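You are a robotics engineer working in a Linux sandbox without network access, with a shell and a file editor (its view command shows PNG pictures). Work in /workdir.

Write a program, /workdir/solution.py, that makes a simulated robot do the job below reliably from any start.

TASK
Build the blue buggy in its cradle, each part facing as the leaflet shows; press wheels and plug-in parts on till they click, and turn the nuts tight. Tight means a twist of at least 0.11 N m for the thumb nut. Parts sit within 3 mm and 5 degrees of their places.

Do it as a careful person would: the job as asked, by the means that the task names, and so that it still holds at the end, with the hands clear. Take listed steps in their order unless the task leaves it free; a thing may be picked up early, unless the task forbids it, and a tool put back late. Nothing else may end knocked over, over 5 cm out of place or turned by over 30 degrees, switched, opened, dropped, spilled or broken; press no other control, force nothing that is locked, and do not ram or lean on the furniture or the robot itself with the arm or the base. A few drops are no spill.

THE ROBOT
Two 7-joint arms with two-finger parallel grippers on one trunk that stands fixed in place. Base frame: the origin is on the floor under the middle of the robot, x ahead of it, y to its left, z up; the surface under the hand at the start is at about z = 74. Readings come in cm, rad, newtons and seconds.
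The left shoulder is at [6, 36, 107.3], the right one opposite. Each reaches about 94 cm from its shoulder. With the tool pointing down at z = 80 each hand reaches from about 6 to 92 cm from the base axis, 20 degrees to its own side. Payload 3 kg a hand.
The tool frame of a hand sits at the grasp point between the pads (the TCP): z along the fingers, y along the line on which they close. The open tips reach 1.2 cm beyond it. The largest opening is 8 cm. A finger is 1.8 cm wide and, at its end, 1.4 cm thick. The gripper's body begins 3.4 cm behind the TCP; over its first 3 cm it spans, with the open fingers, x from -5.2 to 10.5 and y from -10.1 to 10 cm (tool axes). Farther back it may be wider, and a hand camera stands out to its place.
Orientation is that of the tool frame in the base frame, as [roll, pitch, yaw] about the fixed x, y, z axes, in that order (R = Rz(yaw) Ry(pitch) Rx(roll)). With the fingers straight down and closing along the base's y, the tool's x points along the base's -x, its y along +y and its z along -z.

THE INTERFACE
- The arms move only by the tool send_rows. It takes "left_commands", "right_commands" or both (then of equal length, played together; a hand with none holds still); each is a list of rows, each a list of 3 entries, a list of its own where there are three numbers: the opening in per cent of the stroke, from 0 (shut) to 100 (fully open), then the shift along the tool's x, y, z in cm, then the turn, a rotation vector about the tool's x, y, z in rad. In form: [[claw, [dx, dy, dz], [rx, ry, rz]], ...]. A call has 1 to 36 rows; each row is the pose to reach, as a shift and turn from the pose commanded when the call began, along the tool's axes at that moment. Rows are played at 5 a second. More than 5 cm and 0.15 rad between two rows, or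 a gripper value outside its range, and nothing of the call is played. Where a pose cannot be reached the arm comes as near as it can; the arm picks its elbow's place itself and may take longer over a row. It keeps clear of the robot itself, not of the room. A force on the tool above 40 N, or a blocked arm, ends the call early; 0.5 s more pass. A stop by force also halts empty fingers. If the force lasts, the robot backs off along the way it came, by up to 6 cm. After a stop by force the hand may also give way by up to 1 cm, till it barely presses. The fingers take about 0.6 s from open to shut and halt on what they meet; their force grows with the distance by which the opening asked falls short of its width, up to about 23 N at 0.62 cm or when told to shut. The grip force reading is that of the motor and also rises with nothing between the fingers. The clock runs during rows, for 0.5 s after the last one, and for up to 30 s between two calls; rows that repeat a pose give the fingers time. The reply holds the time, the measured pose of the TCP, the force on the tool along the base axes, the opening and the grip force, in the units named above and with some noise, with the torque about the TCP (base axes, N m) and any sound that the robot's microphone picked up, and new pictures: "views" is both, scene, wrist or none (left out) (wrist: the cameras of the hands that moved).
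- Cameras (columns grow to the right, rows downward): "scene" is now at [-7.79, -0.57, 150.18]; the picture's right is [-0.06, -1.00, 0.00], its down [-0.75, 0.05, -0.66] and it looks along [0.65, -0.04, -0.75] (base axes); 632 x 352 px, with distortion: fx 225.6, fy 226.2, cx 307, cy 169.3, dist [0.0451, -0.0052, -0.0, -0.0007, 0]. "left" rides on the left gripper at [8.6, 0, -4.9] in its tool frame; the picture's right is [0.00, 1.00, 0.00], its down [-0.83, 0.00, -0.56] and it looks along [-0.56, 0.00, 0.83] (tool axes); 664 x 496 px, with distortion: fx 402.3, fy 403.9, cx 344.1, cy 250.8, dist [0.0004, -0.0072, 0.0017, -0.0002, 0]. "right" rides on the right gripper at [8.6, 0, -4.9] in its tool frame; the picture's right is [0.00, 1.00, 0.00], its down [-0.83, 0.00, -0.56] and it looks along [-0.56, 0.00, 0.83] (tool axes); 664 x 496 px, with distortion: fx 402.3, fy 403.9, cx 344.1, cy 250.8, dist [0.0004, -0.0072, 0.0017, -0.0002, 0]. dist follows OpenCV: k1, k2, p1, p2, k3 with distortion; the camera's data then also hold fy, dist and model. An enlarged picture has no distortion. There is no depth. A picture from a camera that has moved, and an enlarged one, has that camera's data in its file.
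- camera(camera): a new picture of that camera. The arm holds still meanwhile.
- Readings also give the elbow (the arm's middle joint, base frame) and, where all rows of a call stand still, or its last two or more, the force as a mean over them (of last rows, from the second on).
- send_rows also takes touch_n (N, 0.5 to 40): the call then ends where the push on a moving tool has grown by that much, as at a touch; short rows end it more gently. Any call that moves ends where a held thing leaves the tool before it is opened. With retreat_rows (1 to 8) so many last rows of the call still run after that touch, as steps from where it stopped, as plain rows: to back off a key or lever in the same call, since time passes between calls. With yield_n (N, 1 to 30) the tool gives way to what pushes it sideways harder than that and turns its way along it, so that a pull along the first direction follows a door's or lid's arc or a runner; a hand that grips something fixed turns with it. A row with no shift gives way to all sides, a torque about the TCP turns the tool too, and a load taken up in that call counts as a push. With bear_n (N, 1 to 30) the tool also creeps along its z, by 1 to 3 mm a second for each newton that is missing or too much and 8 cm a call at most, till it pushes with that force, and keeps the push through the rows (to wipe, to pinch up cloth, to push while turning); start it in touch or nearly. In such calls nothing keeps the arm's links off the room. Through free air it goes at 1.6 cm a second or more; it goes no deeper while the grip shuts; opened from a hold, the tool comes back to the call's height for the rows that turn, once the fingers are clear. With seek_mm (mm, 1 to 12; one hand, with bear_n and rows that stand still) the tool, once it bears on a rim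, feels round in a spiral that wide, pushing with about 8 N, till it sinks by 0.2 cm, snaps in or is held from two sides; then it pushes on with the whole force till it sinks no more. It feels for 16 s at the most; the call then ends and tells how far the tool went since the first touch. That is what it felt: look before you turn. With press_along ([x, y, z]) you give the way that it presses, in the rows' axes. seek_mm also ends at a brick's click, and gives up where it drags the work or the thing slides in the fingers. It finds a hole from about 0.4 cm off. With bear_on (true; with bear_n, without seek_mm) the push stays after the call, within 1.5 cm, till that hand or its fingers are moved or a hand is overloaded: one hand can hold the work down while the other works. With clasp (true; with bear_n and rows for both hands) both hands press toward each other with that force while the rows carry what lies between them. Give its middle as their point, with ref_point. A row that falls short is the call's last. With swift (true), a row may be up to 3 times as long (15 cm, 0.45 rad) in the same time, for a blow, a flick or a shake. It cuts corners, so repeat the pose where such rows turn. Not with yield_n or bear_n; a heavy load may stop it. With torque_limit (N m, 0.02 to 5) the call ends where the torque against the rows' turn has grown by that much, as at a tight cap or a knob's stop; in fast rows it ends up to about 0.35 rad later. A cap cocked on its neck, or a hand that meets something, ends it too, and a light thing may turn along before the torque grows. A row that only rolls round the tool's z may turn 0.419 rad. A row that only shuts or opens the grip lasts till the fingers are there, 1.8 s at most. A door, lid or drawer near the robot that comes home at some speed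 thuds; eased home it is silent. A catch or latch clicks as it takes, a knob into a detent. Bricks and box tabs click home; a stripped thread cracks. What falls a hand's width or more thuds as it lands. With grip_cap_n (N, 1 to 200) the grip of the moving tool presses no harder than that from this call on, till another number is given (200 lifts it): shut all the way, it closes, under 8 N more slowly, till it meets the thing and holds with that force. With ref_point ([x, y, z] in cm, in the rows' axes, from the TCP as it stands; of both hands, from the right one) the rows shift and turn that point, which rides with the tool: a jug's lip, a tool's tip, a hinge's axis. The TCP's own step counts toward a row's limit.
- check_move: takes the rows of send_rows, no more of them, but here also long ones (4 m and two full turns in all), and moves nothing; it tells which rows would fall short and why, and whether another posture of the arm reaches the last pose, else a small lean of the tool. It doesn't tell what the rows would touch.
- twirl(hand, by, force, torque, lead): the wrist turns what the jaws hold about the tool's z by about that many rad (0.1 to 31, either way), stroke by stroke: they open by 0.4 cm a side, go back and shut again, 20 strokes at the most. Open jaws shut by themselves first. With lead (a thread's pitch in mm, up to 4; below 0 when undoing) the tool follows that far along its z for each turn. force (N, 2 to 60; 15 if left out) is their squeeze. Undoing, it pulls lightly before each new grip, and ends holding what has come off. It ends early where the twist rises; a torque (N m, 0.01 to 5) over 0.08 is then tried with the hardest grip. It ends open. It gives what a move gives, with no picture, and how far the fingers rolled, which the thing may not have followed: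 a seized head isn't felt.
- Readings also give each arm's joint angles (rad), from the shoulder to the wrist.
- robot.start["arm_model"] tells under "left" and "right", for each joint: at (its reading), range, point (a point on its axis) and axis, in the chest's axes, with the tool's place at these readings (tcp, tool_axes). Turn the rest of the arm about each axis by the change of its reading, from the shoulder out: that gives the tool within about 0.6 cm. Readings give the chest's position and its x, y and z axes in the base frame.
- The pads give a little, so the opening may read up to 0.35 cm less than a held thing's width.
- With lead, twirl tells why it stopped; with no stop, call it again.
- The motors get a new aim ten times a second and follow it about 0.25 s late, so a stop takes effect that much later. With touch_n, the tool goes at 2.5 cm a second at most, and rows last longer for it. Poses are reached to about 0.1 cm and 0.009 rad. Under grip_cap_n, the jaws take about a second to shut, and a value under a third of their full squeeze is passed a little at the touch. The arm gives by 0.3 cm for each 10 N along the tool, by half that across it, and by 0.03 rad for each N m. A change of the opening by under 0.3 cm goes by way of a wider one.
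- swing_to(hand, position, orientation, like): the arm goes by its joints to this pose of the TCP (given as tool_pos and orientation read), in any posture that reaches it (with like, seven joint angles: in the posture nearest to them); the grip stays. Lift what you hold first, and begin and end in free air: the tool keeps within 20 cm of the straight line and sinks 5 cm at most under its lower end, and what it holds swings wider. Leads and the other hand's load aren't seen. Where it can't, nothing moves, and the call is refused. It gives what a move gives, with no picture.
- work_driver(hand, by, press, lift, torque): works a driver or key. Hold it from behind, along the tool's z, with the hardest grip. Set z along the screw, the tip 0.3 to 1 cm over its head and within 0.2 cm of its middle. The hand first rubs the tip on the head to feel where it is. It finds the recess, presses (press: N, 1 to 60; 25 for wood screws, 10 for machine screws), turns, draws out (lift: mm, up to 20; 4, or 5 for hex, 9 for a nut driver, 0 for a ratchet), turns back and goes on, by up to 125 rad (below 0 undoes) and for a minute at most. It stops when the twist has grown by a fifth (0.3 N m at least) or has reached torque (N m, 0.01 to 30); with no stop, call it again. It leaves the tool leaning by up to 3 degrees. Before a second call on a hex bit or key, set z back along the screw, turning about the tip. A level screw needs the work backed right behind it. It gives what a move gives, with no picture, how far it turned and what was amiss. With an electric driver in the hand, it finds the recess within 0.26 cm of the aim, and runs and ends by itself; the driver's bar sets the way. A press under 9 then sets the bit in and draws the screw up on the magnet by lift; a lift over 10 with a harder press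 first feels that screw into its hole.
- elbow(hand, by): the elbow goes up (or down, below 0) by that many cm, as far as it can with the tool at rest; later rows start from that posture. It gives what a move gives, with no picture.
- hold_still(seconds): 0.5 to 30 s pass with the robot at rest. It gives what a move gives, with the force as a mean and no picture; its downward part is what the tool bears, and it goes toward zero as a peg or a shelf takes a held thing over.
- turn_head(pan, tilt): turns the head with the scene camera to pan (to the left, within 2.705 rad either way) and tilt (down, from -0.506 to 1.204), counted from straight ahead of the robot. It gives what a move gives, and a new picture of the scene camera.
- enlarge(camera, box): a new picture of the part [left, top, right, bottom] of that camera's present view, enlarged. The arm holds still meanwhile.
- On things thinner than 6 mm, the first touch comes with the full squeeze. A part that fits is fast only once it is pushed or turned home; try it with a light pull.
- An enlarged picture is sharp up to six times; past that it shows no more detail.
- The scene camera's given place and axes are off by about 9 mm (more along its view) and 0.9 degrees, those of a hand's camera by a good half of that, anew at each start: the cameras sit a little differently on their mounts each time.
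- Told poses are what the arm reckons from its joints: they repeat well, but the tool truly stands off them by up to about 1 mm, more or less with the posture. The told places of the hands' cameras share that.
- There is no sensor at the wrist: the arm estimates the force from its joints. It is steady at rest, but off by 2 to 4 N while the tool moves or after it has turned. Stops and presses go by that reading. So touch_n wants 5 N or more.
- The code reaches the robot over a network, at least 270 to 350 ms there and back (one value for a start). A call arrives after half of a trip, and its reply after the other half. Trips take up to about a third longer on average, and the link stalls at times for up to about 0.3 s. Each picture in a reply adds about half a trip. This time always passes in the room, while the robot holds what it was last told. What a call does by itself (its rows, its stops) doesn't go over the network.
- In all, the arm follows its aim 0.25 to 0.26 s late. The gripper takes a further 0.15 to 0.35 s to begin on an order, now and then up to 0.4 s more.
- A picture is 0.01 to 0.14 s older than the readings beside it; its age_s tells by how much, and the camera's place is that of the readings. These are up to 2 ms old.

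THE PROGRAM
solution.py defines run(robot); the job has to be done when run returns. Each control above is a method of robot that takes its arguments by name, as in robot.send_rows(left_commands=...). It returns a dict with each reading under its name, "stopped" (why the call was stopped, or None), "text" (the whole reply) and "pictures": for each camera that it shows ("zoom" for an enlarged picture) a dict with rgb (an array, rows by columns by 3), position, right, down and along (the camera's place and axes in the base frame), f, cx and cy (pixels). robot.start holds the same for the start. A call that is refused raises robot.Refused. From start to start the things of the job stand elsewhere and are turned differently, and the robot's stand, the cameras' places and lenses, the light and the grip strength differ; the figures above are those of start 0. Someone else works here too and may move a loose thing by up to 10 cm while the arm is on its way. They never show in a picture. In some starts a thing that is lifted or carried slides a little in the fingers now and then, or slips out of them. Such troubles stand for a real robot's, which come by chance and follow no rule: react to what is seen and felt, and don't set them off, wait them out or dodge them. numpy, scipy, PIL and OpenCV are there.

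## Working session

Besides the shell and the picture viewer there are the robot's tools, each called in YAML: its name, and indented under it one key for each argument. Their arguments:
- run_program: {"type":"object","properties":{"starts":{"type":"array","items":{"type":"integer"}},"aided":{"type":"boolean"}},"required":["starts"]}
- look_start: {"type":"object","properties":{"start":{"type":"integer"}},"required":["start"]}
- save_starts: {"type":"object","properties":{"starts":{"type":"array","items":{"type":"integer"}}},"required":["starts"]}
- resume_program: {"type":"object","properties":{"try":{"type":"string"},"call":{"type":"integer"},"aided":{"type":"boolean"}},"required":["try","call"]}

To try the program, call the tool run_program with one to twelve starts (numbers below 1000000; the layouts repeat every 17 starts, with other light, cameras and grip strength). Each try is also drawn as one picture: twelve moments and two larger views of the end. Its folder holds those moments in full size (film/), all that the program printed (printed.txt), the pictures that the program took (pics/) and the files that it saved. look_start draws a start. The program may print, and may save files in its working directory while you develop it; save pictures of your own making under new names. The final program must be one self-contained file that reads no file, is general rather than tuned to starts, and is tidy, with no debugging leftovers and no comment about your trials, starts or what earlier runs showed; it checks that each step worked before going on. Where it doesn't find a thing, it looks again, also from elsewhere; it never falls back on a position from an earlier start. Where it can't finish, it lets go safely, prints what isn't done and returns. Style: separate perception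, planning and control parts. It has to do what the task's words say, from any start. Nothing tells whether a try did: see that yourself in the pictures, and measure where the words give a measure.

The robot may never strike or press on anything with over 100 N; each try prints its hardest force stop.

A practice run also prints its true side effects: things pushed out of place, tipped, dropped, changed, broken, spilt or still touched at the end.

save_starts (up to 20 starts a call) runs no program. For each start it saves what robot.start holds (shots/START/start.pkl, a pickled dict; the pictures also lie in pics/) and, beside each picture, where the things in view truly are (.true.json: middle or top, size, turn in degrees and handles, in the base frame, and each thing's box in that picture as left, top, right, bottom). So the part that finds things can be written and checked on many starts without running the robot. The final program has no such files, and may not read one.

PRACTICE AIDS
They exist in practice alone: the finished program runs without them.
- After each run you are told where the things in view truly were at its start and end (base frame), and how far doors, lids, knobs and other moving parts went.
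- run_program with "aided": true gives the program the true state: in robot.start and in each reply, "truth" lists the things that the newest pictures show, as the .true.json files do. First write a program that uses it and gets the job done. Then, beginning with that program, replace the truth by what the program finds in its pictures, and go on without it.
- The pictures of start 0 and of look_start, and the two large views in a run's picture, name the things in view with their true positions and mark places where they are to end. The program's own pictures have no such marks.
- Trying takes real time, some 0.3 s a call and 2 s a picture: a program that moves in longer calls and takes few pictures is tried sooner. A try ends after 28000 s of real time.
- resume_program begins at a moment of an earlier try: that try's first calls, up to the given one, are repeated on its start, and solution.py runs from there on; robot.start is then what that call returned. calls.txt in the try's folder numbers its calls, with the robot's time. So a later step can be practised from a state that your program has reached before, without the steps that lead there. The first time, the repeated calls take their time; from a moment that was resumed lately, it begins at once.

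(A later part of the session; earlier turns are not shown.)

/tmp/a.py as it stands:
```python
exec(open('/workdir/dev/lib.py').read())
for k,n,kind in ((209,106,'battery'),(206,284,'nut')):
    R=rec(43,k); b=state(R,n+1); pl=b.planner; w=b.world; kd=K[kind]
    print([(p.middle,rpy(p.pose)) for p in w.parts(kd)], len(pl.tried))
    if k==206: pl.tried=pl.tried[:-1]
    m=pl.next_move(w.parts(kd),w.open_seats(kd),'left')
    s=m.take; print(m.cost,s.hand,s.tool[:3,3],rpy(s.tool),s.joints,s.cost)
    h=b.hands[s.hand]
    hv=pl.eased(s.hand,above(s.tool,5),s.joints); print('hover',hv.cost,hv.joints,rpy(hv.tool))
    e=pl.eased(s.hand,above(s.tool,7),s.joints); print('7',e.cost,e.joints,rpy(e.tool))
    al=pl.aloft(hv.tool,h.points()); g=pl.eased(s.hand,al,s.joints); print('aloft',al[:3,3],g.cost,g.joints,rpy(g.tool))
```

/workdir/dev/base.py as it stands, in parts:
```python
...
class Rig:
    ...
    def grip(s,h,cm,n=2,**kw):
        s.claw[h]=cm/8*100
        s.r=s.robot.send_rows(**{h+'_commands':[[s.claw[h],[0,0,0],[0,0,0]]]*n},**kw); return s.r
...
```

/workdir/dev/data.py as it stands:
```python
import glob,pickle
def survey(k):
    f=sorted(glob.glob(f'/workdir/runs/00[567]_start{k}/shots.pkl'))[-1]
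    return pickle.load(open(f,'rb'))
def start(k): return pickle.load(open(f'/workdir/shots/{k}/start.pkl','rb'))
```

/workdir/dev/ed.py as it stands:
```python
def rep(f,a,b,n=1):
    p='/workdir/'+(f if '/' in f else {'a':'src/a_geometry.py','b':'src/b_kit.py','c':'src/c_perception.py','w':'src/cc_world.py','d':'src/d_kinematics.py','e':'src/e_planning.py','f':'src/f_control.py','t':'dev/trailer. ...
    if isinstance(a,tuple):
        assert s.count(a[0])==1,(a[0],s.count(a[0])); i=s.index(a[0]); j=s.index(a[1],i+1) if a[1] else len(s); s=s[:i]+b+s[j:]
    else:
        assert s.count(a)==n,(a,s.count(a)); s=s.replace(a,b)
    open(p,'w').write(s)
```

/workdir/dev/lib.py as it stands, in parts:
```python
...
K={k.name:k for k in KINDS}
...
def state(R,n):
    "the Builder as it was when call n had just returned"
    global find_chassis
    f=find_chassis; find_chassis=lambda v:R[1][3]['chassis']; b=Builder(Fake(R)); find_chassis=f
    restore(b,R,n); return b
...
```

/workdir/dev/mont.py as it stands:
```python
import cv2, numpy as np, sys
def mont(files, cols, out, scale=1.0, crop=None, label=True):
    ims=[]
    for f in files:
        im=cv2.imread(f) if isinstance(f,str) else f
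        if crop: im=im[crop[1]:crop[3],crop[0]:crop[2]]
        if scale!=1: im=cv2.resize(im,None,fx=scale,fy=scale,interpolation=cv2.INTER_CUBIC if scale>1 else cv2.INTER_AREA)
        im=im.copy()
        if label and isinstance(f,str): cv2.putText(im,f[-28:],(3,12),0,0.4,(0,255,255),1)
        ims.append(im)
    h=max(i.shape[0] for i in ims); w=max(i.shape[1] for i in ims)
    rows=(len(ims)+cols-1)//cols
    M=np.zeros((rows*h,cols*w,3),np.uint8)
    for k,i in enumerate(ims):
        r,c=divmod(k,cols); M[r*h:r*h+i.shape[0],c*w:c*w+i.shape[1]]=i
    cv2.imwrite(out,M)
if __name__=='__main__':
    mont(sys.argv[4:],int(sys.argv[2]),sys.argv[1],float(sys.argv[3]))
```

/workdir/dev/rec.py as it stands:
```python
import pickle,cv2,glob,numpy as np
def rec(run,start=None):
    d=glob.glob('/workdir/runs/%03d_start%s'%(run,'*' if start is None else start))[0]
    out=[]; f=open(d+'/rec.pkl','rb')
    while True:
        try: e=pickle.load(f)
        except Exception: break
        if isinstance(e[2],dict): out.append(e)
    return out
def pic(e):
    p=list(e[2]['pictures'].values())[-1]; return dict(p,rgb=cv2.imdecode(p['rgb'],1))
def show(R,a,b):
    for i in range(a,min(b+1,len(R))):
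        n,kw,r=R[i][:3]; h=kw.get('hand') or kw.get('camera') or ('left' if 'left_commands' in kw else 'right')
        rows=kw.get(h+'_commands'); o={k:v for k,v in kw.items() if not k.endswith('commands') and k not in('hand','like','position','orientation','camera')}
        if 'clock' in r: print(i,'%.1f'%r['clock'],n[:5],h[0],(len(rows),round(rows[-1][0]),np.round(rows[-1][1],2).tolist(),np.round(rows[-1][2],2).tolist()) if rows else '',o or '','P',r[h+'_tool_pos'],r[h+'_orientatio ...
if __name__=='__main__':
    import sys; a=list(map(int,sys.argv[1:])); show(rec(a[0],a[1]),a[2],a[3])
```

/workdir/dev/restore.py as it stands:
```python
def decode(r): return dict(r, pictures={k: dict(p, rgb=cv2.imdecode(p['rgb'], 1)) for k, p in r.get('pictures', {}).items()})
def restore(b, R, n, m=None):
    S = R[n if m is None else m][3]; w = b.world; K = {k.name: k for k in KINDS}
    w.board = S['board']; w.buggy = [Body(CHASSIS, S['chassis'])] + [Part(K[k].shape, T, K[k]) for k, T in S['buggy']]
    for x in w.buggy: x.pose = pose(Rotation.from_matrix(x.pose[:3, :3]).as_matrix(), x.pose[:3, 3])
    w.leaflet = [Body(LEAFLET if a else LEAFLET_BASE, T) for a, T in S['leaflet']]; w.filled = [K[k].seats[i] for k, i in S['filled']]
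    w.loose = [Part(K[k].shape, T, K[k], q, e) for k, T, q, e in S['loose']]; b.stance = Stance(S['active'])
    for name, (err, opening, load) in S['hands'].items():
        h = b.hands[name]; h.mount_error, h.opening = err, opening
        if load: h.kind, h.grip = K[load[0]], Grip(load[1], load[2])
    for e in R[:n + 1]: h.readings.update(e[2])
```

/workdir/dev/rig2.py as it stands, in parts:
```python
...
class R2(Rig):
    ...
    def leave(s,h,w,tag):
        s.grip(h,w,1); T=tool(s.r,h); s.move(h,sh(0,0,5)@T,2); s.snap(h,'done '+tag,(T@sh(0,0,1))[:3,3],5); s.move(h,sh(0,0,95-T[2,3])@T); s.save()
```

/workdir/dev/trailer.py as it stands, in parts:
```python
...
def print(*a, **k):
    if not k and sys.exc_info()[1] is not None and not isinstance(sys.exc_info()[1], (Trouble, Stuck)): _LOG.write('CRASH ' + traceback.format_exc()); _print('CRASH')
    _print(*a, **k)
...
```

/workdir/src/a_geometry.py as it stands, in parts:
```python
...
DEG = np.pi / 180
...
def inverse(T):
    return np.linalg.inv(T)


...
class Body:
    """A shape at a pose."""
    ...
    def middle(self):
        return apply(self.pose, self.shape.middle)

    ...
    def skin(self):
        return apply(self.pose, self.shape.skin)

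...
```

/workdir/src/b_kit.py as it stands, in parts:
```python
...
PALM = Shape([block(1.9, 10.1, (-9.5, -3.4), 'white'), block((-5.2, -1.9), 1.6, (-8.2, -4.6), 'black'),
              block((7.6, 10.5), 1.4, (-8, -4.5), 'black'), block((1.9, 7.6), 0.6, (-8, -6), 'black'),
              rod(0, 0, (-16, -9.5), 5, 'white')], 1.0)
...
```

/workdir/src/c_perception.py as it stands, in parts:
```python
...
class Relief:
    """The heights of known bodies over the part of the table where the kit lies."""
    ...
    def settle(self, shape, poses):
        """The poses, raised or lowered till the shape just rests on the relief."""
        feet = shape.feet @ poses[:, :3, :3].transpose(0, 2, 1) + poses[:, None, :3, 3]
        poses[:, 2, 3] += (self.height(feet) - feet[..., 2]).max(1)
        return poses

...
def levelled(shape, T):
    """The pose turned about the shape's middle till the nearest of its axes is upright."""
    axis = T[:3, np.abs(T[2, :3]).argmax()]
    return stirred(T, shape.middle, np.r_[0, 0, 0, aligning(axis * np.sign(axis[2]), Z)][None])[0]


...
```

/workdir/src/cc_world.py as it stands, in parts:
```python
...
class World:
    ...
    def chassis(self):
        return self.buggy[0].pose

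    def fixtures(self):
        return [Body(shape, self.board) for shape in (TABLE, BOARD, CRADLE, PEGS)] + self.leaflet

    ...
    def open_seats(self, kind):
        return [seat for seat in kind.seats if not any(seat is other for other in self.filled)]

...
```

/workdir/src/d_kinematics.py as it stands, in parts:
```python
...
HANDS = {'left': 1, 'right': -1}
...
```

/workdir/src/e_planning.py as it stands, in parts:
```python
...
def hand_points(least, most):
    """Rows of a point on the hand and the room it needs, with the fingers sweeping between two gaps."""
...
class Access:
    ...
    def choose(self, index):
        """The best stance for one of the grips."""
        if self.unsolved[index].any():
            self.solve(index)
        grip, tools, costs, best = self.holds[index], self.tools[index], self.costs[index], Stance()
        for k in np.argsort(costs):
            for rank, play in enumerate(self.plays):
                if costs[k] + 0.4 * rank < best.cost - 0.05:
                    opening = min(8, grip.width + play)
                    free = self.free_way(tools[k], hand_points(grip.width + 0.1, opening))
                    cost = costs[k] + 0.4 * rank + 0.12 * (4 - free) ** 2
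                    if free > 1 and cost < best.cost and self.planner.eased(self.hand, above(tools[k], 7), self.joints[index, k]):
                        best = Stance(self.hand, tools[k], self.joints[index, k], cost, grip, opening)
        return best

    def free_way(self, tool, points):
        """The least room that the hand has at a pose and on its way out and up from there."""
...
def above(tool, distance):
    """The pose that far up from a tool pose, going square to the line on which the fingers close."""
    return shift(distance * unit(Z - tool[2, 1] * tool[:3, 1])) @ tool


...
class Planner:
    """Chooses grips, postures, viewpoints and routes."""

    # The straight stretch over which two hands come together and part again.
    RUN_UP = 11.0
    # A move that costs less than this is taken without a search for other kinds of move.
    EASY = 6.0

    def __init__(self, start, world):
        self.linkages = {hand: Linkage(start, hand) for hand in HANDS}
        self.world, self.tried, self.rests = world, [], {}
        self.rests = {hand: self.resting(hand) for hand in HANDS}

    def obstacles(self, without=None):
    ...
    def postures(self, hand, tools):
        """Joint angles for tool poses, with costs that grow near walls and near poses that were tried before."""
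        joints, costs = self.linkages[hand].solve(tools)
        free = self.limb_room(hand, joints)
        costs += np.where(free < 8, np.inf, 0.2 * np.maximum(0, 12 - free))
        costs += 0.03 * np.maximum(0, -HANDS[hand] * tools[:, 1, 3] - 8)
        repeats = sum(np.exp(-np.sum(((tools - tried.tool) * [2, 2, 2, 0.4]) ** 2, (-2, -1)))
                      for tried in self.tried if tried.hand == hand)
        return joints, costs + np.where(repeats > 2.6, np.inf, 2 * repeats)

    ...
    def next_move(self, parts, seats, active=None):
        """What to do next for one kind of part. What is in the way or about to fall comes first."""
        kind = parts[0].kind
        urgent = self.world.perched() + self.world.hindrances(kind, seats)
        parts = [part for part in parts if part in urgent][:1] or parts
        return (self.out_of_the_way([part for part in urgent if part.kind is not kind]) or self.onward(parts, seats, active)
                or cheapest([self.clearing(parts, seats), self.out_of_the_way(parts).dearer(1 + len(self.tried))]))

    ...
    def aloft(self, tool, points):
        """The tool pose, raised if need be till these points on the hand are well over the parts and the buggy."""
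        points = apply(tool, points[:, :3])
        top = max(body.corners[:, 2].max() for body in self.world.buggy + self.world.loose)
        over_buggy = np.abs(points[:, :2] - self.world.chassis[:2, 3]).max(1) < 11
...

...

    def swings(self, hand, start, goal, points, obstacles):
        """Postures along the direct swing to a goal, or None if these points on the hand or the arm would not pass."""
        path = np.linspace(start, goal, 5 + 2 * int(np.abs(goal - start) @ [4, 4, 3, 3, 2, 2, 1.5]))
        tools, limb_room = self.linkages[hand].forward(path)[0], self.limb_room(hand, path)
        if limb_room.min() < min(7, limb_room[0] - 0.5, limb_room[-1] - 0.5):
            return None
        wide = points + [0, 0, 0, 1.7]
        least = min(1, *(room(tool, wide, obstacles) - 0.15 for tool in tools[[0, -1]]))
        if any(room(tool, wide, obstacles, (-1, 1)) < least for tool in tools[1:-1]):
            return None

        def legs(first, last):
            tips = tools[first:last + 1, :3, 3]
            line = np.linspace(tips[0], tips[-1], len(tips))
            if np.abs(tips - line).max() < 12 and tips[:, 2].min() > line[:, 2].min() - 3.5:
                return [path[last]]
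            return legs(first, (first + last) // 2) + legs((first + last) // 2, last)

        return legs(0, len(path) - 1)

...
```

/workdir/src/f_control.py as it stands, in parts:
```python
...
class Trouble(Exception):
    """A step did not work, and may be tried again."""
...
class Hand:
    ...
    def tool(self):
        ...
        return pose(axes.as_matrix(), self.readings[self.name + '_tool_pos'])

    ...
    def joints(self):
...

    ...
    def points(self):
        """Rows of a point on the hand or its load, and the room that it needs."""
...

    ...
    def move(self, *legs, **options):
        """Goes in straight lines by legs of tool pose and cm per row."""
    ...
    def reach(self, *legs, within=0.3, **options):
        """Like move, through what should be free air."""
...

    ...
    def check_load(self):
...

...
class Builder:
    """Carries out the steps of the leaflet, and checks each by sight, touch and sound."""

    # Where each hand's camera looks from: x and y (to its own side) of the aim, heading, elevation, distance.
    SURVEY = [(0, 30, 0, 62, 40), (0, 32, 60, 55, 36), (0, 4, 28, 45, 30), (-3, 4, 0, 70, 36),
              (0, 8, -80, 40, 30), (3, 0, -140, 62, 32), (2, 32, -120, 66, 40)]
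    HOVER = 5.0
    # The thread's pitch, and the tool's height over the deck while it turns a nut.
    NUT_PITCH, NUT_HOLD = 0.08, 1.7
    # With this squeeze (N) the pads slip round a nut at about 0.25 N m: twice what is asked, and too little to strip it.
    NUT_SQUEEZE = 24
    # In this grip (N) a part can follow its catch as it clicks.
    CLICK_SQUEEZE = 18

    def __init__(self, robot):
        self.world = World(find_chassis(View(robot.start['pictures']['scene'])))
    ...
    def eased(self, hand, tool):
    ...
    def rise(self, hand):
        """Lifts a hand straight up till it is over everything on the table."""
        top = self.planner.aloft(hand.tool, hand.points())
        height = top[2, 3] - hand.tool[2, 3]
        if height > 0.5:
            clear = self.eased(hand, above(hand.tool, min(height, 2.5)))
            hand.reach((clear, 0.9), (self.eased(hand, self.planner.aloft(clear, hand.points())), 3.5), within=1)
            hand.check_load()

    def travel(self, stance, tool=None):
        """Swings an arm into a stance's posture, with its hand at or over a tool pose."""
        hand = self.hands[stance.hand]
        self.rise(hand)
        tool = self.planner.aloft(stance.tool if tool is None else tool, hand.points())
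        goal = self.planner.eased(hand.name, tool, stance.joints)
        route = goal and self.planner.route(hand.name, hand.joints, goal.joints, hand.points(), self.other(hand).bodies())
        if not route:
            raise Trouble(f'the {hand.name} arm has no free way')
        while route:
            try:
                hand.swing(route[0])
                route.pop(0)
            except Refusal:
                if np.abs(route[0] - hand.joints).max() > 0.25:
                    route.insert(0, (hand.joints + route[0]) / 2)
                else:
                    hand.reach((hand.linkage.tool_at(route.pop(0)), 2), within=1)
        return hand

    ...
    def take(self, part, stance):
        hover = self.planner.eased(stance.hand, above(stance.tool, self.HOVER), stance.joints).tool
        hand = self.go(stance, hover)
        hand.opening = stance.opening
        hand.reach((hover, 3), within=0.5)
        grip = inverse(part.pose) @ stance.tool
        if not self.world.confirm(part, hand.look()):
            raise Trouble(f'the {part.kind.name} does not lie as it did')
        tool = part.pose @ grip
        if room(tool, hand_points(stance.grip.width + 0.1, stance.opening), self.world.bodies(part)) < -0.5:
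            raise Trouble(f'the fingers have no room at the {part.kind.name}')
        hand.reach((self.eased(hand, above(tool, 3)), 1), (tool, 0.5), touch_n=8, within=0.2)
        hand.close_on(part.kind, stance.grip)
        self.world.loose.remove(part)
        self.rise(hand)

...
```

```bash
cd /workdir; cat > /tmp/e.py <<'E'
exec(open('/workdir/dev/ed.py').read())
rep('f',('''        """Lifts a hand straight up till it is over everything on the table."""''','''    def travel('''),
'''        """Lifts a hand straight up till it is over everything on the table, or as far as the arm can."""
        top = self.planner.aloft(hand.tool, hand.points())
        height = top[2, 3] - hand.tool[2, 3]
        if height > 0.5:
            clear = self.eased(hand, above(hand.tool, min(height, 2.5)))
            stopped = hand.move((clear, 0.9), (self.eased(hand, self.planner.aloft(clear, hand.points())), 3.5))['stopped']
            hand.check_load()
            if stopped:
                raise Trouble(f'the {hand.name} hand did not come free ({stopped})')

''')
rep('f','''hand.reach((self.eased(hand, above(tool, 3)), 1), (tool, 0.5), touch_n=8, within=0.2)''',
'''hand.reach((self.eased(hand, above(tool, 3)), 1), (above(tool, 0.5), 0.5), (tool, 0.15), touch_n=8, within=0.2)''')
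rep('e','''with costs that grow near walls and near poses that were tried before."""''','''with costs that grow near walls, the arm's own column and poses that were tried before."""''')
rep('e','''        costs += 0.03 * np.maximum(0, -HANDS[hand] * tools[:, 1, 3] - 8)
''','''        palms = tools[:, :2, :3] @ PALM.skin.T + tools[:, :2, 3:] - self.linkages[hand].points[0, :2, None]
        costs += np.maximum(0, 14 - np.linalg.norm(palms, axis=1).min(1)) + 0.03 * np.maximum(0, -HANDS[hand] * tools[:, 1, 3] - 8)
''')
rep('e','''                    free = self.free_way(tools[k], hand_points(grip.width + 0.1, opening))
                    cost = costs[k] + 0.4 * rank + 0.12 * (4 - free) ** 2
                    if free > 1 and cost < best.cost and self.planner.eased(self.hand, above(tools[k], 7), self.joints[index, k]):
''','''                    free = self.free_way(tools[k], hand_points(grip.width + 0.1, opening))
                    cost = costs[k] + 0.4 * rank + 0.12 * (4 - free) ** 2
                    if free > 1 and cost < best.cost and self.planner.can_rise(self.hand, tools[k], self.joints[index, k]):
''')
rep('e','''    def swings(self''','''    def can_rise(self, hand, tool, joints):
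        """Whether the arm can lift its hand from a pose till it is over everything."""
        return bool(self.eased(hand, self.aloft(self.eased(hand, above(tool, self.HOVER), joints).tool, hand_points(8, 8)), joints))

    def swings(self''')
rep('e','''    # A move that costs less''','''    # The height from which a hand looks at a part just before it takes it.
    HOVER = 5.0
    # A move that costs less''')
rep('f','''    HOVER = 5.0
''','')
import re
s=open('/workdir/src/f_control.py').read().replace('self.HOVER','Planner.HOVER'); open('/workdir/src/f_control.py','w').write(s)
E
python /tmp/e.py; grep -n HOVER src/*.py dev/trailer.py | cut -c1-150; python /tmp/a.py
```

```text
src/e_planning.py:179:    HOVER = 5.0
src/e_planning.py:415:        return bool(self.eased(hand, self.aloft(self.eased(hand, above(tool, self.HOVER), joints).tool, hand_points(8, 8)), join
src/f_control.py:328:        hover = self.planner.eased(stance.hand, above(stance.tool, Planner.HOVER), stance.joints).tool
src/f_control.py:455:        hand.reach((free, 0.5), (above(free, 2), 0.7), (above(free, Planner.HOVER), 2), within=1)
src/f_control.py:517:        hand = self.go(stance, above(stance.tool, Planner.HOVER))
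[(array([45.76, 17.34, 76.91]), array([-90.1,   0. , 119.8]))] 0
2.4242393221265766 left [44.85 18.92 77.92] [-179.9  -22.5  -60.2] [0.51 0.35 0.   2.5  1.87 0.21 0.77] 1.424287718527941
hover 0 [0.49 0.18 0.04 2.61 1.55 0.19 1.09] [-179.9  -22.5  -60.2]
7 0 [0.48 0.11 0.04 2.66 1.41 0.19 1.24] [-179.9  -22.5  -60.2]
aloft [44.84 18.92 87.08] 0 [0.46 0.03 0.05 2.7  1.23 0.21 1.41] [-179.9  -22.5  -60.2]
[(array([24.94, 30.33, 74.51]), array([-180. ,    0. ,   -5.9]))] 0
1.509012792711885 left [29.02 41.79 76.65] [-168.   -35.4 -117.8] [-0.46  0.22  0.    2.86  0.92  0.68 -0.2 ] 1.0841271902947587
hover 0 [-0.44  0.03 -0.09  2.89  0.64  0.86  0.07] [-173.6  -39.3 -114.4]
7 0 [-0.44 -0.06 -0.12  2.91  0.58  0.92  0.12] [-173.6  -39.4 -114.4]
aloft [28.23 42.09 83.32] 0 [-0.44 -0.05 -0.11  2.91  0.6   0.91  0.12] [-173.6  -39.3 -114.4]
```

```bash
cd /workdir; cat > dev/t53.py <<'E'
# planner-only continuation from a recorded state: RUN START CALL KIND
exec(open('/workdir/dev/lib.py').read())
def desc(s):
    T=s.tool; return '%s lean %2.0f w%.1f+%.1f c%.1f+%.1f %s'%(s.hand[0],np.arccos(np.clip(-T[2,2],-1,1))/DEG,s.grip.width,s.opening-s.grip.width,s.cost,s.grip.cost,s.joints.round(1))
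run,k,n=map(int,sys.argv[1:4]); kind=K[sys.argv[4]]
R=rec(run,k); b=state(R,n); pl=b.planner; w=b.world; pl.tried=[]; seats=w.open_seats(kind); active=None
for it in range(8):
    parts=w.parts(kind)
    if not parts or not seats: break
    t=time.time(); m=pl.next_move(parts,seats,active)
    if not m: print('NO PLAN'); break
    print(m.part.kind.name,m.part.middle.round(),'%.1f |'%m.cost,desc(m.take),'|',desc(m.leave),'SPOT' if m.seat is None else m.seat[:2,3],'HANDOVER %.1f'%m.give.cost if m.give else '','%.1fs'%(time.time()-t))
    active=m.leave.hand
    if m.seat is None: pl.tried.append(m.leave); m.part.pose=Relief(w.fixtures(),w.board[:3,3]).settle(m.part.shape,levelled(m.part.shape,m.leave.tool@inverse(m.leave.grip.pose))[None])[0]
    else: w.loose.remove(m.part); seats=[s for s in seats if s is not m.seat]; w.buggy.append(Body(kind.shape,w.chassis@m.seat))
E
python dev/t53.py 43 206 285 nut
```

```text
strip [29. 41. 76.] 1.5 | l lean 37 w1.2+1.4 c1.1+0.0 [-0.5  0.2  0.   2.9  0.9  0.7 -0.2] | l lean  0 w1.2+0.9 c0.3+0.0 [ 0.3  0.4  0.   2.6 -0.   0.2 -0.1] SPOT  23.6s
nut [25. 30. 75.] 4.7 | r lean 30 w2.0+1.4 c1.7+0.5 [1.2 1.1 0.  1.2 0.5 1.2 0.8] | r lean 30 w2.0+0.9 c0.3+0.5 [ 0.6  0.5 -0.   2.1 -0.3  1.  -0.3] SPOT  22.1s
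nut [ 46. -11.  76.] -2.9 | l lean  0 w2.0+1.4 c0.1+0.5 [ 0.9  0.7  0.   1.9 -0.   0.5 -0. ] | r lean  0 w2.0+0.9 c0.1+0.5 [ 1.   0.4  0.   2.2 -0.   0.6 -0. ] [-5.8  3.6] HANDOVER 2.0 2.6s
```

```bash
cd /workdir; (python dev/t22.py 5 0 1 2 3 4 5 6 7 > /tmp/r1.txt 2>&1 &  python dev/t22.py 5 8 9 10 11 12 13 14 15 16 > /tmp/r2.txt 2>&1; wait); cat /tmp/r1.txt /tmp/r2.txt | cut -c1-150
```

```text
0 strip [11.  2. -2.] | l lean  0 w1.2+1.4 c0.8+0.6 | l lean  0 w1.2+0.9 c0.2+0.6 SPOT  2.6s
0 17s
1 computer [-18. -19.  -2.] | l lean 45 w6.6+1.4 c1.3+1.1 | r lean  0 w4.2+0.9 c0.0+0.0 [1. 0.] HANDOVER 1.7 2.6s
1 19s
2 nut [-18.  24.  -4.] | l lean 34 w2.0+1.4 c1.5+0.5 | l lean 34 w2.0+0.9 c0.5+0.5 SPOT  2.2s
2 wheel [-12.  -5.  -2.] | r lean 11 w5.8+1.4 c0.7+0.2 | r lean 11 w5.8+0.9 c0.1+0.2 SPOT  5.0s
2 strip [-14.  35.  -3.] | l lean 48 w1.2+1.4 c1.4+0.0 | l lean 11 w1.2+0.9 c0.1+0.0 SPOT  2.5s
2 28s
3 strip [ 2.  8. -2.] | r lean 34 w5.6+0.7 c1.7+0.3 | r lean 34 w5.6+0.9 c0.5+0.3 SPOT  0.8s
3 sensor [  5. -36.  -4.] | r lean  0 w4.4+1.4 c1.3+0.2 | r lean  0 w4.4+0.9 c0.5+0.2 SPOT  4.7s
3 sensor [  6. -17.  -2.] | l lean 45 w4.4+1.4 c1.9+0.5 | r lean  0 w1.5+0.9 c0.0+0.6 [-5.7  0. ] HANDOVER 1.1 2.2s
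3 22s
4 nut [-15.  29.  -2.] | l lean 34 w2.0+1.4 c1.1+0.5 | l lean 34 w2.0+0.9 c0.5+0.5 SPOT  4.6s
4 nut [-14.  33.  -2.] | l lean 34 w2.0+1.4 c1.1+0.5 | l lean 34 w2.0+0.9 c0.5+0.5 SPOT  2.5s
4 25s
5 sensor [-17.  -8.  -2.] | r lean 28 w1.5+1.4 c0.7+0.6 | r lean 11 w1.5+0.9 c0.3+0.6 SPOT  0.2s
5 deck [  8. -13.  -1.] | r lean  0 w3.8+1.4 c0.0+0.6 | r lean  0 w3.8+0.9 c0.8+0.6 SPOT  0.4s
5 nut [-14.  24.  -2.] | l lean 23 w2.0+1.4 c0.8+0.5 | l lean 23 w2.0+0.9 c0.2+0.5 SPOT  2.8s
5 21s
6 nut [23. 25. -4.] | l lean 11 w2.0+1.4 c0.5+0.2 | l lean 11 w2.0+0.9 c0.2+0.2 SPOT  1.7s
6 strip [-9.  3. -2.] | l lean 56 w5.6+1.4 c3.1+0.3 | l lean 56 w5.6+0.5 c2.0+0.3 [0.  4.2]  1.6s
6 19s
7 driver [  2. -41.  -3.] | l lean 34 w3.4+1.4 c1.3+0.5 | r lean 23 w1.6+0.9 c0.2+0.2 [0.6 0. ] HANDOVER 1.2 1.2s
7 strip [-6. 38. -4.] | l lean 11 w1.2+1.4 c0.6+0.0 | l lean 11 w1.2+0.9 c0.1+0.0 SPOT  2.2s
7 18s
8 nut [-17.  19.  -3.] | l lean 45 w2.0+1.4 c2.2+0.5 | l lean 23 w2.0+0.9 c1.3+0.5 SPOT  4.3s
8 nut [-16.  11.  -3.] | r lean  0 w2.0+1.4 c0.1+0.2 | r lean  0 w2.0+0.9 c0.1+0.2 SPOT  24.6s
8 nut [  3. -17.  -2.] | l lean 22 w2.0+1.4 c1.7+0.5 | r lean 34 w2.0+0.9 c0.5+0.5 SPOT HANDOVER 1.2 7.5s
8 sensor [ 13. -37.  -4.] | r lean 23 w4.4+1.4 c1.2+0.5 | l lean 45 w1.5+0.9 c0.6+1.1 [-5.7  0. ] HANDOVER 0.9 2.2s
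8 52s
9 driver [-14.  -9.  -1.] | r lean  0 w1.6+1.4 c0.0+0.0 | r lean  0 w1.6+0.9 c0.0+0.0 SPOT  16.8s
9 wheel [-1. 37. -4.] | l lean  0 w5.8+1.4 c0.1+0.0 | l lean  0 w5.8+0.9 c0.0+0.0 SPOT  15.8s
9 nut [22. 25. -4.] | l lean 11 w2.0+1.4 c0.6+0.2 | l lean 11 w2.0+0.9 c0.0+0.2 SPOT  3.0s
9 nut [11. -2. -2.] | l lean 22 w2.0+1.4 c0.5+0.2 | l lean 23 w2.0+0.9 c0.5+0.2 SPOT  1.6s
9 sensor [ 20. -27.  -4.] | r lean  0 w2.9+1.4 c0.4+0.3 | r lean  0 w2.9+0.9 c0.0+0.3 SPOT  4.2s
9 sensor [-11. -17.  -2.] | l lean 22 w4.4+1.4 c1.5+0.2 | l lean 68 w4.4+0.9 c2.0+0.2 SPOT  0.9s
9 59s
10 wheel [-16.  -7.  -3.] | r lean 26 w5.8+1.4 c0.8+0.0 | r lean  0 w5.8+0.9 c0.0+0.0 SPOT  1.6s
10 battery [ 5. 38. -3.] | l lean 22 w3.3+1.4 c0.3+0.3 | r lean 11 w2.4+0.9 c0.2+0.2 [0. 0.] HANDOVER 1.1 1.8s
10 spacer [-17.  20.  -4.] | r lean 23 w1.2+1.4 c2.8+0.5 | r lean 67 w1.2+0.9 c2.2+0.5 [-5.8  3.6]  5.8s
10 sensor [-12. -38.  -4.] | r lean 23 w4.4+1.4 c1.5+0.5 | r lean 68 w4.4+0.9 c2.4+0.5 SPOT  1.0s
10 24s
11 wheel [-16. -18.  -3.] | r lean 17 w5.8+1.4 c0.7+0.5 | r lean 45 w5.8+0.9 c0.7+0.5 SPOT  1.7s
11 wheel [-13.   3.  -2.] | l lean 56 w5.8+1.4 c3.3+0.5 | l lean 37 w5.8+0.9 c1.1+0.5 [-2.81 -4.9 ]  2.2s
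11 17s
12 wheel [-7. 38. -4.] | l lean 11 w5.8+1.4 c0.1+0.2 | l lean 11 w5.8+0.9 c0.1+0.2 SPOT  4.8s
12 strip [-14.   7.  -2.] | l lean  0 w1.2+1.4 c0.1+0.0 | l lean  0 w1.2+0.9 c0.0+0.0 SPOT  2.2s
12 20s
13 nut [-17.  28.  -4.] | l lean 23 w2.0+1.4 c0.7+0.5 | l lean 23 w2.0+0.9 c0.2+0.5 SPOT  2.1s
13 wheel [-15. -27.  -2.] | l lean 34 w5.8+1.4 c3.0+0.5 | l lean 58 w5.8+0.9 c2.2+0.5 [-2.81 -4.9 ]  2.0s
13 sensor [  8. -39.  -4.] | r lean  0 w4.4+1.4 c0.9+0.2 | r lean  0 w4.4+0.9 c0.6+0.2 SPOT  4.8s
13 sensor [  6. -17.  -2.] | l lean 45 w4.4+1.4 c2.1+0.5 | r lean  0 w1.5+0.9 c0.2+0.6 [-5.7  0. ] HANDOVER 1.1 2.3s
13 25s
14 wheel [-16. -28.  -3.] | l lean 18 w5.8+1.4 c1.2+0.5 | l lean 45 w5.8+0.9 c0.7+0.5 SPOT  2.1s
14 nut [11.  5. -2.] | l lean 11 w2.0+1.4 c0.4+0.2 | l lean 11 w2.0+0.9 c0.2+0.2 SPOT  1.8s
14 driver [ -1. -37.  -3.] | l lean  1 w1.6+1.4 c0.8+1.1 | l lean 36 w1.6+0.9 c0.4+1.1 SPOT  6.1s
14 28s
15 nut [-7.  8. -2.] | r lean 22 w2.0+1.4 c0.4+0.5 | r lean 23 w2.0+0.9 c0.4+0.5 SPOT  2.1s
15 strip [18. 37. -4.] | l lean  0 w1.2+1.4 c0.1+0.0 | l lean  0 w1.2+0.9 c0.0+0.0 SPOT  2.3s
15 18s
16 wheel [-17. -22.  -3.] | l lean 13 w5.8+1.4 c0.8+0.2 | l lean 11 w5.8+0.9 c0.0+0.2 SPOT  1.9s
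16 spacer [-17.  31.  -4.] | l lean 30 w1.2+1.4 c1.4+1.0 | l lean 30 w1.2+0.9 c0.5+1.0 SPOT  22.2s
16 strip [19. 24. -4.] | l lean 22 w5.6+1.4 c2.3+0.8 | l lean  1 w5.6+0.9 c0.8+0.8 SPOT  9.1s
16 strip [ 6. 17. -2.] | l lean 23 w5.6+1.4 c1.4+0.8 | r lean  0 w1.2+0.9 c0.0+0.0 SPOT HANDOVER 0.8 8.9s
16 67s
```

```bash
cd /workdir; cat src/a_geometry.py src/cc_world.py
```

```text
"""Builds the blue buggy in its cradle, in the order of the leaflet.

Lengths are in cm, angles in rad, and a pose is a 4 x 4 matrix. The file has five parts:
geometry, the kit (shapes and places of the parts), perception, planning and control.
"""
import copy
import functools
import itertools
from dataclasses import dataclass, field, replace

import cv2
import numpy as np
from scipy import ndimage, optimize
from scipy.spatial.transform import Rotation

# ======================================================================================
# Geometry
# ======================================================================================

X, Y, Z = np.eye(3)
DEG = np.pi / 180


def unit(v):
    v = np.asarray(v, float)
    return v / (np.linalg.norm(v, axis=-1, keepdims=True) + 1e-12)


def dot(a, b):
    return np.einsum('...i,...i->...', a, b)


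def pose(rotation=np.eye(3), position=(0, 0, 0)):
    T = np.eye(4)
    T[:3, :3], T[:3, 3] = rotation, position
    return T


def shift(vector):
    return pose(position=vector)


def turn(rotvec):
    return pose(cv2.Rodrigues(np.asarray(rotvec, float))[0])


def inverse(T):
    return np.linalg.inv(T)


def apply(T, points):
    return np.asarray(points) @ T[:3, :3].T + T[:3, 3]


def rotvec_of(T):
    return Rotation.from_matrix(T[:3, :3]).as_rotvec()


def nudged(T, step):
    """T shifted by step[:3] and turned about its own origin by step[3:], in the outer axes."""
    return pose(turn(step[3:])[:3, :3] @ T[:3, :3], T[:3, 3] + step[:3])


def stirred(poses, pivot, steps):
    """Like nudged, for rows of steps, and turning about a point given in the poses' own axes."""
    moved = np.array(np.broadcast_to(poses @ shift(pivot), (len(steps), 4, 4)))
    moved[:, :3, :3] = Rotation.from_rotvec(steps[:, 3:]).as_matrix() @ moved[:, :3, :3]
    moved[:, :3, 3] += steps[:, :3]
    return moved @ shift(-pivot)


def level_steps(extent):
    """A grid of steps within an extent of x, y and turn about z."""
    x, y, yaw = (grid.ravel() for grid in np.meshgrid(*(np.linspace(-e, e, n) for e, n in zip(extent, (21, 21, 7)))))
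    return np.c_[x, y, np.zeros((len(x), 3)), yaw]


def step_between(A, B):
    """The step for which nudged(A, step) is B."""
    return np.r_[B[:3, 3] - A[:3, 3], rotvec_of(B[:3, :3] @ A[:3, :3].T)]


def apart(A, B):
    """The distance and the angle between two poses."""
    step = step_between(A, B)
    return np.linalg.norm(step[:3]), np.linalg.norm(step[3:])


def aligning(a, b):
    """The rotation vector of the least turn that takes direction a to direction b."""
    normal = np.cross(a, b)
    return unit(normal) * np.arctan2(np.linalg.norm(normal), a @ b)


def sphere_points(count):
    """Directions spread evenly over a sphere."""
    z, angle = np.linspace(-1, 1, 2 * count + 1)[1::2], np.arange(count) * np.pi * (3 - np.sqrt(5))
    return np.c_[np.sqrt(1 - z * z) * np.cos(angle), np.sqrt(1 - z * z) * np.sin(angle), z]


@dataclass
class Solid:
    """A block, or with an axis the rod inside that block, in one paint."""
    low: np.ndarray
    high: np.ndarray
    paint: str
    axis: int = -1
    fillet: float = 0.0
    outlined: bool = True

    def edges(self, spacing):
        """Rows of point, tangent, the two normals that meet there, and radius of rounding."""
        middle, half = (self.low + self.high) / 2, (self.high - self.low) / 2
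        for k in range(3) if self.axis < 0 else [self.axis]:
            along, u, v = np.roll(np.eye(3), -k, 0)
            radius = self.fillet if self.axis < 0 else half @ u
            count = int(round(2 * (half[k] - self.fillet) / spacing))
            for a, b, i in itertools.product((u, -u), (v, -v), range(count)):
                offset = along * (half[k] - self.fillet) * ((2 * i + 1) / count - 1)
                yield np.r_[middle + (a + b) * (half - radius) + offset, along, a, b, radius]
            if self.axis >= 0:
                count = max(10, int(2 * np.pi * radius / spacing))
                for end, angle in itertools.product((along, -along), np.arange(count) * 2 * np.pi / count):
                    out = u * np.cos(angle) + v * np.sin(angle)
                    point = middle + out * (radius - self.fillet) + end * (half[k] - self.fillet)
                    yield np.r_[point, np.cross(along, out), out, end, self.fillet]

    def patches(self, spacing):
        """Rows of point, normal and area that cover the surface."""
        middle, half = (self.low + self.high) / 2, (self.high - self.low) / 2
        counts = np.ceil(2 * half / spacing).astype(int)
        ticks = [h * ((2 * np.arange(n) + 1) / n - 1) for h, n in zip(half, counts)]
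        cell = 2 * half / counts
        for k in range(3) if self.axis < 0 else [self.axis]:
            along, u, v = np.roll(np.eye(3), -k, 0)
            i, j = (k + 1) % 3, (k + 2) % 3
            for end, a, b in itertools.product((along, -along), ticks[i], ticks[j]):
                if self.axis < 0 or np.hypot(a, b) < half[i]:
                    yield np.r_[middle + end * half[k] + a * u + b * v, end, cell[i] * cell[j]]
            if self.axis >= 0:
                count = max(6, int(2 * np.pi * half[i] / spacing))
                for c, angle in itertools.product(ticks[k], np.arange(count) * 2 * np.pi / count):
                    out = u * np.cos(angle) + v * np.sin(angle)
                    yield np.r_[middle + out * half[i] + c * along, out, cell[k] * 2 * np.pi * half[i] / count]


def span(extent):
    """A pair of bounds, from such a pair or from a half width about zero."""
    return sorted(extent) if np.ndim(extent) else (-extent, extent)


def block(x, y, z, paint, **options):
    low, high = np.array([span(x), span(y), span(z)], float).T
    return Solid(low, high, paint, **options)


def rod(x, y, z, radius, paint, **options):
    """A rod along the one coordinate that is given as a pair of bounds."""
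    axis = [np.ndim(c) for c in (x, y, z)].index(1)
    bounds = [c if np.ndim(c) else (c - radius, c + radius) for c in (x, y, z)]
    return block(*bounds, paint, axis=axis, **options)


class Shape:
    """A rigid set of solids, with samples of its edges and its surface."""

    def __init__(self, solids, spacing=None):
        self.solids = solids
        low, high = np.array([s.low for s in solids]), np.array([s.high for s in solids])
        self.middles, self.halves = (low + high) / 2, (high - low) / 2
        self.low, self.high = low.min(0), high.max(0)
        self.middle, self.radius = (self.low + self.high) / 2, np.linalg.norm(self.high - self.low) / 2
        self.corners = np.array(list(itertools.product(*zip(self.low, self.high))))
        self.paints = np.array([PAINT_NAMES.index(s.paint) for s in solids])
        self.rods = np.flatnonzero([s.axis >= 0 for s in solids])
        self.across = np.array([np.arange(3) != solids[i].axis for i in self.rods], float).reshape(-1, 3)
        self.rod_radii = dot(self.halves[self.rods], self.across) / 2
        if spacing:
            self.edges = np.array([np.r_[row, i] for i, s in enumerate(solids) if s.outlined
                                   for row in s.edges(spacing)])
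            patches = np.array([np.r_[row, i] for i, s in enumerate(solids) for row in s.patches(spacing)])
            self.patches = patches[self.distance(patches[:, :3] + 0.005 * patches[:, 3:6]) > 0]
            rims = self.edges[:, :3] + self.edges[:, 12:13] * unit(self.edges[:, 6:9] + self.edges[:, 9:12])
            self.skin = np.r_[rims, self.patches[:, :3]]
            tips = np.unique((self.skin @ sphere_points(60).T).argmax(0))
            self.feet = np.r_[self.skin[tips], self.skin[::len(self.skin) // 40]]

    def distance(self, points):
        """Signed distance of points from the surface."""
        offset = np.abs(np.ascontiguousarray(points.T)[:, None] - self.middles.T[..., None])
        beyond = offset - self.halves.T[..., None]
        if len(self.rods):
            across = self.across.T[..., None]
            radial = np.sqrt((offset[:, self.rods] ** 2 * across).sum(0)) - self.rod_radii[:, None]
            axial = (beyond[:, self.rods] * (1 - across)).sum(0)
            beyond[:, self.rods] = radial, axial, np.minimum(axial, 0) - 1e3
        return (np.sqrt((np.maximum(beyond, 0) ** 2).sum(0)) + np.minimum(beyond.max(0), 0)).min(0)

    def cast(self, eye, rays):
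        """How far each ray from eye goes till it meets each solid (infinite for a miss)."""
        origin = eye - self.middles
        slope = 1 / np.where(np.abs(rays) < 1e-9, 1e-9, rays)
        enter, leave = np.full((2, len(rays), len(origin)), [[[0.0]], [[np.inf]]])
        for k in range(3):
            middle, half = np.outer(slope[:, k], -origin[:, k]), np.outer(np.abs(slope[:, k]), self.halves[:, k])
            enter, leave = np.maximum(enter, middle - half), np.minimum(leave, middle + half)
        if len(self.rods):
            flat = origin[self.rods] * self.across
            a, b = rays ** 2 @ self.across.T + 1e-12, rays @ flat.T
            square = b * b - a * (dot(flat, flat) - self.rod_radii ** 2)
            root = np.sqrt(np.abs(square)) * np.sign(square)
            enter[:, self.rods] = np.maximum(enter[:, self.rods], (-b - root) / a)
            leave[:, self.rods] = np.minimum(leave[:, self.rods], (-b + root) / a)
        return np.where(enter < leave, enter, np.inf)


@dataclass(eq=False)
class Body:
    """A shape at a pose."""
    shape: Shape
    pose: np.ndarray

    @property
    def middle(self):
        return apply(self.pose, self.shape.middle)

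    @property
    def corners(self):
        return apply(self.pose, self.shape.corners)

    @property
    def skin(self):
        return apply(self.pose, self.shape.skin)

    def distance(self, points):
        return self.shape.distance((points - self.pose[:3, 3]) @ self.pose[:3, :3])

    def cast(self, eye, rays):
        return self.shape.cast((eye - self.pose[:3, 3]) @ self.pose[:3, :3], rays @ self.pose[:3, :3])


def overlap(a, b):
    """How deep one body reaches into another."""
    if np.linalg.norm(a.middle - b.middle) > a.shape.radius + b.shape.radius:
        return -np.inf
    return max(-b.distance(a.skin).min(), np.max(a.shape.halves.min(1) - b.distance(apply(a.pose, a.shape.middles))))


def first_hits(bodies, eye, rays):
    """The depth and the paint of what each ray from eye meets first (paint -1 for nothing)."""
    depth, paint = np.full(len(rays), np.inf), np.full(len(rays), -1)
    for body in bodies:
        towards = body.middle - eye
        near = np.flatnonzero(towards @ towards - (rays @ towards) ** 2 < body.shape.radius ** 2)
        if len(near):
            depths = body.cast(eye, rays[near])
            first, least = depths.argmin(1), depths.min(1)
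            nearer = least < depth[near]
            depth[near[nearer]], paint[near[nearer]] = least[nearer], body.shape.paints[first[nearer]]
    return depth, paint


def find_chassis(view):
    """The rough pose of the chassis in a picture of the whole table."""
    ahead = shift((50, 0, TABLE_HEIGHT - TABLE_LEVEL))
    view.expect([Body(TABLE, ahead), Body(BOARD, ahead)])
    view.expect([Body(TABLE, ahead)])
    board = search_level(BOARD, ahead, [view], (18, 22, 0.2))
    view.expect([Body(TABLE, board), Body(BOARD, board)])
    return search_level(CHASSIS, shift(board[:3, 3]), [view], (5, 5, 0.05))


def nearest_twin(kind, T, other):
    """Among the poses that are the same as T for this kind of part, the one nearest to another."""
    twins = T @ kind.twins
    twin = twins[np.einsum('nij,ij->n', twins[:, :3, :3], other[:3, :3]).argmax()]
    if len(twins) < len(ROUND):
        return twin
    return nudged(other, np.r_[twin[:3, 3] - other[:3, 3], aligning(other[:3, 2], twin[:3, 2])])


def mismatch(kind, a, b):
    """The distance and the angle between two poses of a part, whatever its symmetry."""
    middle = shift(kind.shape.middle)
    return apart(nearest_twin(kind, a, b) @ middle, b @ middle)


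class World:
    """What the robot knows: the board with its cradle, the leaflet, the buggy so far and the loose parts."""

    POOR, FAIR, GOOD = 0.35, 0.55, 0.8

    def __init__(self, chassis):
        self.board = chassis
        self.buggy = [Body(CHASSIS, chassis)]
        self.filled = []
        self.leaflet = [Body(LEAFLET, chassis @ shift((18, 12 * s, TABLE_LEVEL)) @ LEAFLET_LEAN) for s in SIDES]
        self.loose = []
        self.reserved = []

    @property
    def chassis(self):
        return self.buggy[0].pose

    def fixtures(self):
        return [Body(shape, self.board) for shape in (TABLE, BOARD, CRADLE, PEGS)] + self.leaflet

    def bodies(self, without=None):
        return [body for body in self.fixtures() + self.buggy + self.loose if body is not without]

    def parts(self, kind):
        return [part for part in self.loose if part.kind is kind]

    def open_seats(self, kind):
        return [seat for seat in kind.seats if not any(seat is other for other in self.filled)]

    def fill(self, kind, seat):
        self.filled.append(seat)
        self.buggy.append(Part(kind.shape, self.chassis @ seat, kind))

    def outward(self, kind, seat):
        return self.chassis[:3, :3] @ kind.outward(seat)

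    def hindrances(self, kind, seats):
        """The loose parts that lie on the buggy, or where a part of this kind has to pass to reach these seats."""
        way = [Body(kind.shape, shift(out * self.outward(kind, seat)) @ self.chassis @ seat)
               for seat in seats for out in (0, kind.travel + 0.7)]
        return [part for part in self.loose if max(overlap(part, body) for body in self.buggy + way) > -0.4]

    def perched(self):
        """The loose parts that lean on the front of the board, from where they might slide off the table."""
        return [part for part in self.loose if not part.level and apply(inverse(self.board), part.middle)[0] < BOARD.low[0]]

    def free_spot(self, radius, side, without=None):
        """A point on one side of the board where a part of that radius has most room, clear of the wheels' way and reserved room."""
        local = [(x, y * side, BOARD_LEVEL) for x in np.linspace(radius - 14, 13 - radius, 12)
                 for y in np.linspace(12, 32 - radius, 12) if y > min(18 + radius, 22) or abs(x + 3) > 3 + radius]
        spots = apply(self.board, local)
        free = np.min([body.distance(spots + Z) + (body.shape is PEGS) for body in self.bodies(without)[2:]]
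                      + [radius + (body.distance(spots + 5 * Z) - 4) / 2 for body in self.buggy + self.leaflet[:1]]
                      + [body.distance(spots + 3 * Z) - 1 for body in self.reserved], 0)
        return spots[np.argmax(np.minimum(free, radius + 4) - 0.08 * np.hypot(spots[:, 0] - 45, spots[:, 1]))]

    def find_board(self, views):
        jig = [Body(BOARD, self.board), Body(CRADLE, self.board)]
        fit_edges(jig, views, self.buggy + self.loose, 0.5, (0.3, 0.3, 0.03, 1e-3, 1e-3, 0.02))
        self.board = jig[0].pose

    def find_leaflet(self, views):
        for view in views:
            view.expect([Body(TABLE, shift(-4 * Z) @ self.board), Body(BOARD, self.board), *self.buggy])
        behind = self.board @ shift((24, 0, TABLE_LEVEL)) @ LEAFLET_LEAN
        sheet = Body(LEAFLET, search_level(LEAFLET_FOOT, behind, views, (8, 25, 0.25)))
        fit_edges([sheet], views, self.buggy, 2.5, (2, 2, 0.02, 1e-3, 1e-3, 0.1))
        self.leaflet = [sheet, Body(LEAFLET_BASE, sheet.pose @ inverse(LEAFLET_LEAN))]

    def prepare(self, views, without=None):
        """Tells the views what is known, and gives the known bodies and their relief."""
        known = self.bodies(without)
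        for view in views:
            view.expect(known)
        return Relief(known, self.board[:3, 3]), known

    def missing(self, kind):
        return len(self.open_seats(kind)) - len(self.parts(kind))

    def take_stock(self, views):
        """Looks in the views for all parts that are not accounted for, the large kinds first."""
        for kind in sorted(KINDS, key=lambda kind: -appearance(kind.shape)[2].mean()):
            tried, parts = [], []
            for least in self.GOOD, 0.7, self.FAIR:
                if self.missing(kind):
                    relief, known = self.prepare(views)
                    spots = [spot for spot in relief.spots(kind, views)
                             if all(np.linalg.norm(spot - other) > 1 for other in tried)][:self.missing(kind) + 2]
                    tried += spots
                    parts += [recognise(kind, spot, views, relief, known) for spot in spots]
                for part in sorted(parts, key=lambda part: -part.quality):
                    if self.missing(kind) and part.quality > least and all(overlap(part, body) < 0.4 for body in self.bodies()):
                        self.loose.append(part)
                        parts.remove(part)

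    def forget_absent(self, views):
        """Drops the loose parts at whose places the views show something else."""
        for view in views:
            view.expect(self.fixtures() + self.buggy)
        for part in list(self.loose):
            seeing = [view for view in views if view.shows(part.middle)]
            if len(seeing) > 1 and judge(replace(part), seeing, self.bodies(part), slack=(0.1, 0.03)).quality < self.POOR:
                self.loose.remove(part)

    def examine(self, part, views):
        """Finds a loose part anew in close views, and drops it if it is not there."""
        if not views:
            return
        relief, known = self.prepare(views, part)
        found = max(recognise(part.kind, part.middle, views, relief, known),
                    judge_lying(part.kind, part.pose, views, relief, known), key=lambda part: part.quality)
        part.pose, part.quality, part.examined = found.pose, found.quality, True
        if part.quality < self.FAIR:
            self.loose.remove(part)

    def confirm(self, part, view):
        """Refines a loose part's pose by a view from just over it, and tells whether it lies as was thought.

        The part is in the hand's shadow in that view, so it takes clear evidence to overrule a close examination.
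        """
        relief, known = self.prepare([view], part)
        slack = LEVEL_SLACK if part.level else (0.15, 0.04)
        same = judge(replace(part), [view], known, reach=0.3, slack=slack)
        rival = recognise(part.kind, part.middle, [view], relief, known)
        distance, angle = mismatch(part.kind, rival.pose, same.pose)
        elsewhere, trusted = distance > 0.6 or angle > 0.4, part.examined and part.quality > 0.7
        if elsewhere and rival.quality > max(same.quality + 0.03, 0.7 * trusted):
            part.pose = rival.pose
            return False
        if not elsewhere and rival.quality > same.quality + 0.1 and rival.level and part.level:
            same = rival
        if same.quality < self.POOR - 0.15 * trusted:
            return False
        part.pose = nearest_twin(part.kind, same.pose, part.pose)
        return True

    def follow_buggy(self, views, others=()):
        """Refits the buggy, which has play in its cradle and may drag the board along.

        It gives False if the views have a fair sight of its place, and it is not there.
        """
        others = [Body(CRADLE, self.board), *self.loose, *others]
        level = shift(Z * (self.board[2, 3] - self.chassis[2, 3])) @ levelled(CHASSIS, self.chassis)

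        def placed(T):
            return [Body(body.shape, T @ inverse(self.chassis) @ body.pose) for body in self.buggy]

        def fitted(T):
            bodies = placed(T)
            fit = fit_edges(bodies, views, others, 0.25, (0.15, 0.15, 0.06, 0.002, 0.002, 0.02))
            return fit.agreement - max(0, abs(bodies[0].pose[2, 3] - level[2, 3]) - 0.15), bodies

        poses, bodies = stirred(level, 0 * Z, level_steps((1.3, 1.3, 0.05))), placed(level)
        scores, in_sight = -0.03 * np.linalg.norm(poses[:, :2, 3] - level[:2, 3], axis=1), 0
        for view in views:
            edges = np.vstack([np.hstack(outline(body, view, [b for b in bodies + others if b is not body])) for body in bodies])
            in_sight += len(edges)
            if len(edges):
                local = np.c_[apply(inverse(level), edges[:, :3]), edges[:, 3:] @ level[:3, :3]]
                scores += Sketch(view, edges[:, :3].mean(0), 14).score(CHASSIS, poses, local[::2])
        firm, pushed = fitted(level), fitted(poses[scores.argmax()])
        hidden = in_sight < 150
        agreement, bodies = pushed if pushed[0] > firm[0] + 0.04 and not hidden else firm
        if agreement > self.POOR:
            for body, found in zip(self.buggy, bodies):
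                body.pose = found.pose
            offset = step_between(self.board, self.chassis) * [1, 1, 0, 0, 0, 1]
            play = np.repeat([0.35, 0.05], 3)
            self.board = nudged(self.board, offset - np.clip(offset, -play, play))
        return agreement > self.POOR or hidden

    def find_held(self, part, tool, view):
        """The part as it sits in the fingers, between whose pads it may have slid or turned."""
        view.expect(self.bodies())
        axes = tool[:3, :3]
        firm = judge(replace(part), [view], [], reach=0.25, slack=(0.08, 0.1, 0.08, 0.015, 0.015, 0.015), axes=axes)
        poses = stirred(part.pose, part.shape.middle, np.array(
            [np.r_[axes @ (x, 0, z), axes @ (0, angle, 0)]
             for x, z, angle in itertools.product(np.linspace(-1.5, 1.5, 11), np.linspace(-0.9, 1.2, 8), np.linspace(-0.9, 0.9, 13))]))
        rate = rating(part.shape, part.middle, [view])
        slid = [judge(replace(part, pose=T), [view], [], reach=0.3, slack=(0.4, 0.1, 0.4, 0.03, 0.2, 0.03), axes=axes)
                for T in (part.pose, *poses[np.argsort(-rate(poses))[:3]])]
        found = max(firm, *slid, key=lambda found: found.quality - (found is not firm) * (
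            0.04 + np.dot(mismatch(part.kind, found.pose, part.pose), (0.07, 0.25))))
        return replace(found, pose=nearest_twin(part.kind, found.pose, part.pose))

    def find_seated(self, kind, seat, views):
        """The part that has just been put on a seat."""
        known = self.prepare(views)[1]
        home, proud = (judge(Part(kind.shape, self.chassis @ shift(out * kind.outward(seat)) @ seat, kind), views, known,
                             reach=0.35, slack=(0.2, 0.05)) for out in (0, 0.45))
        return proud if proud.quality > home.quality + 0.03 else home
```

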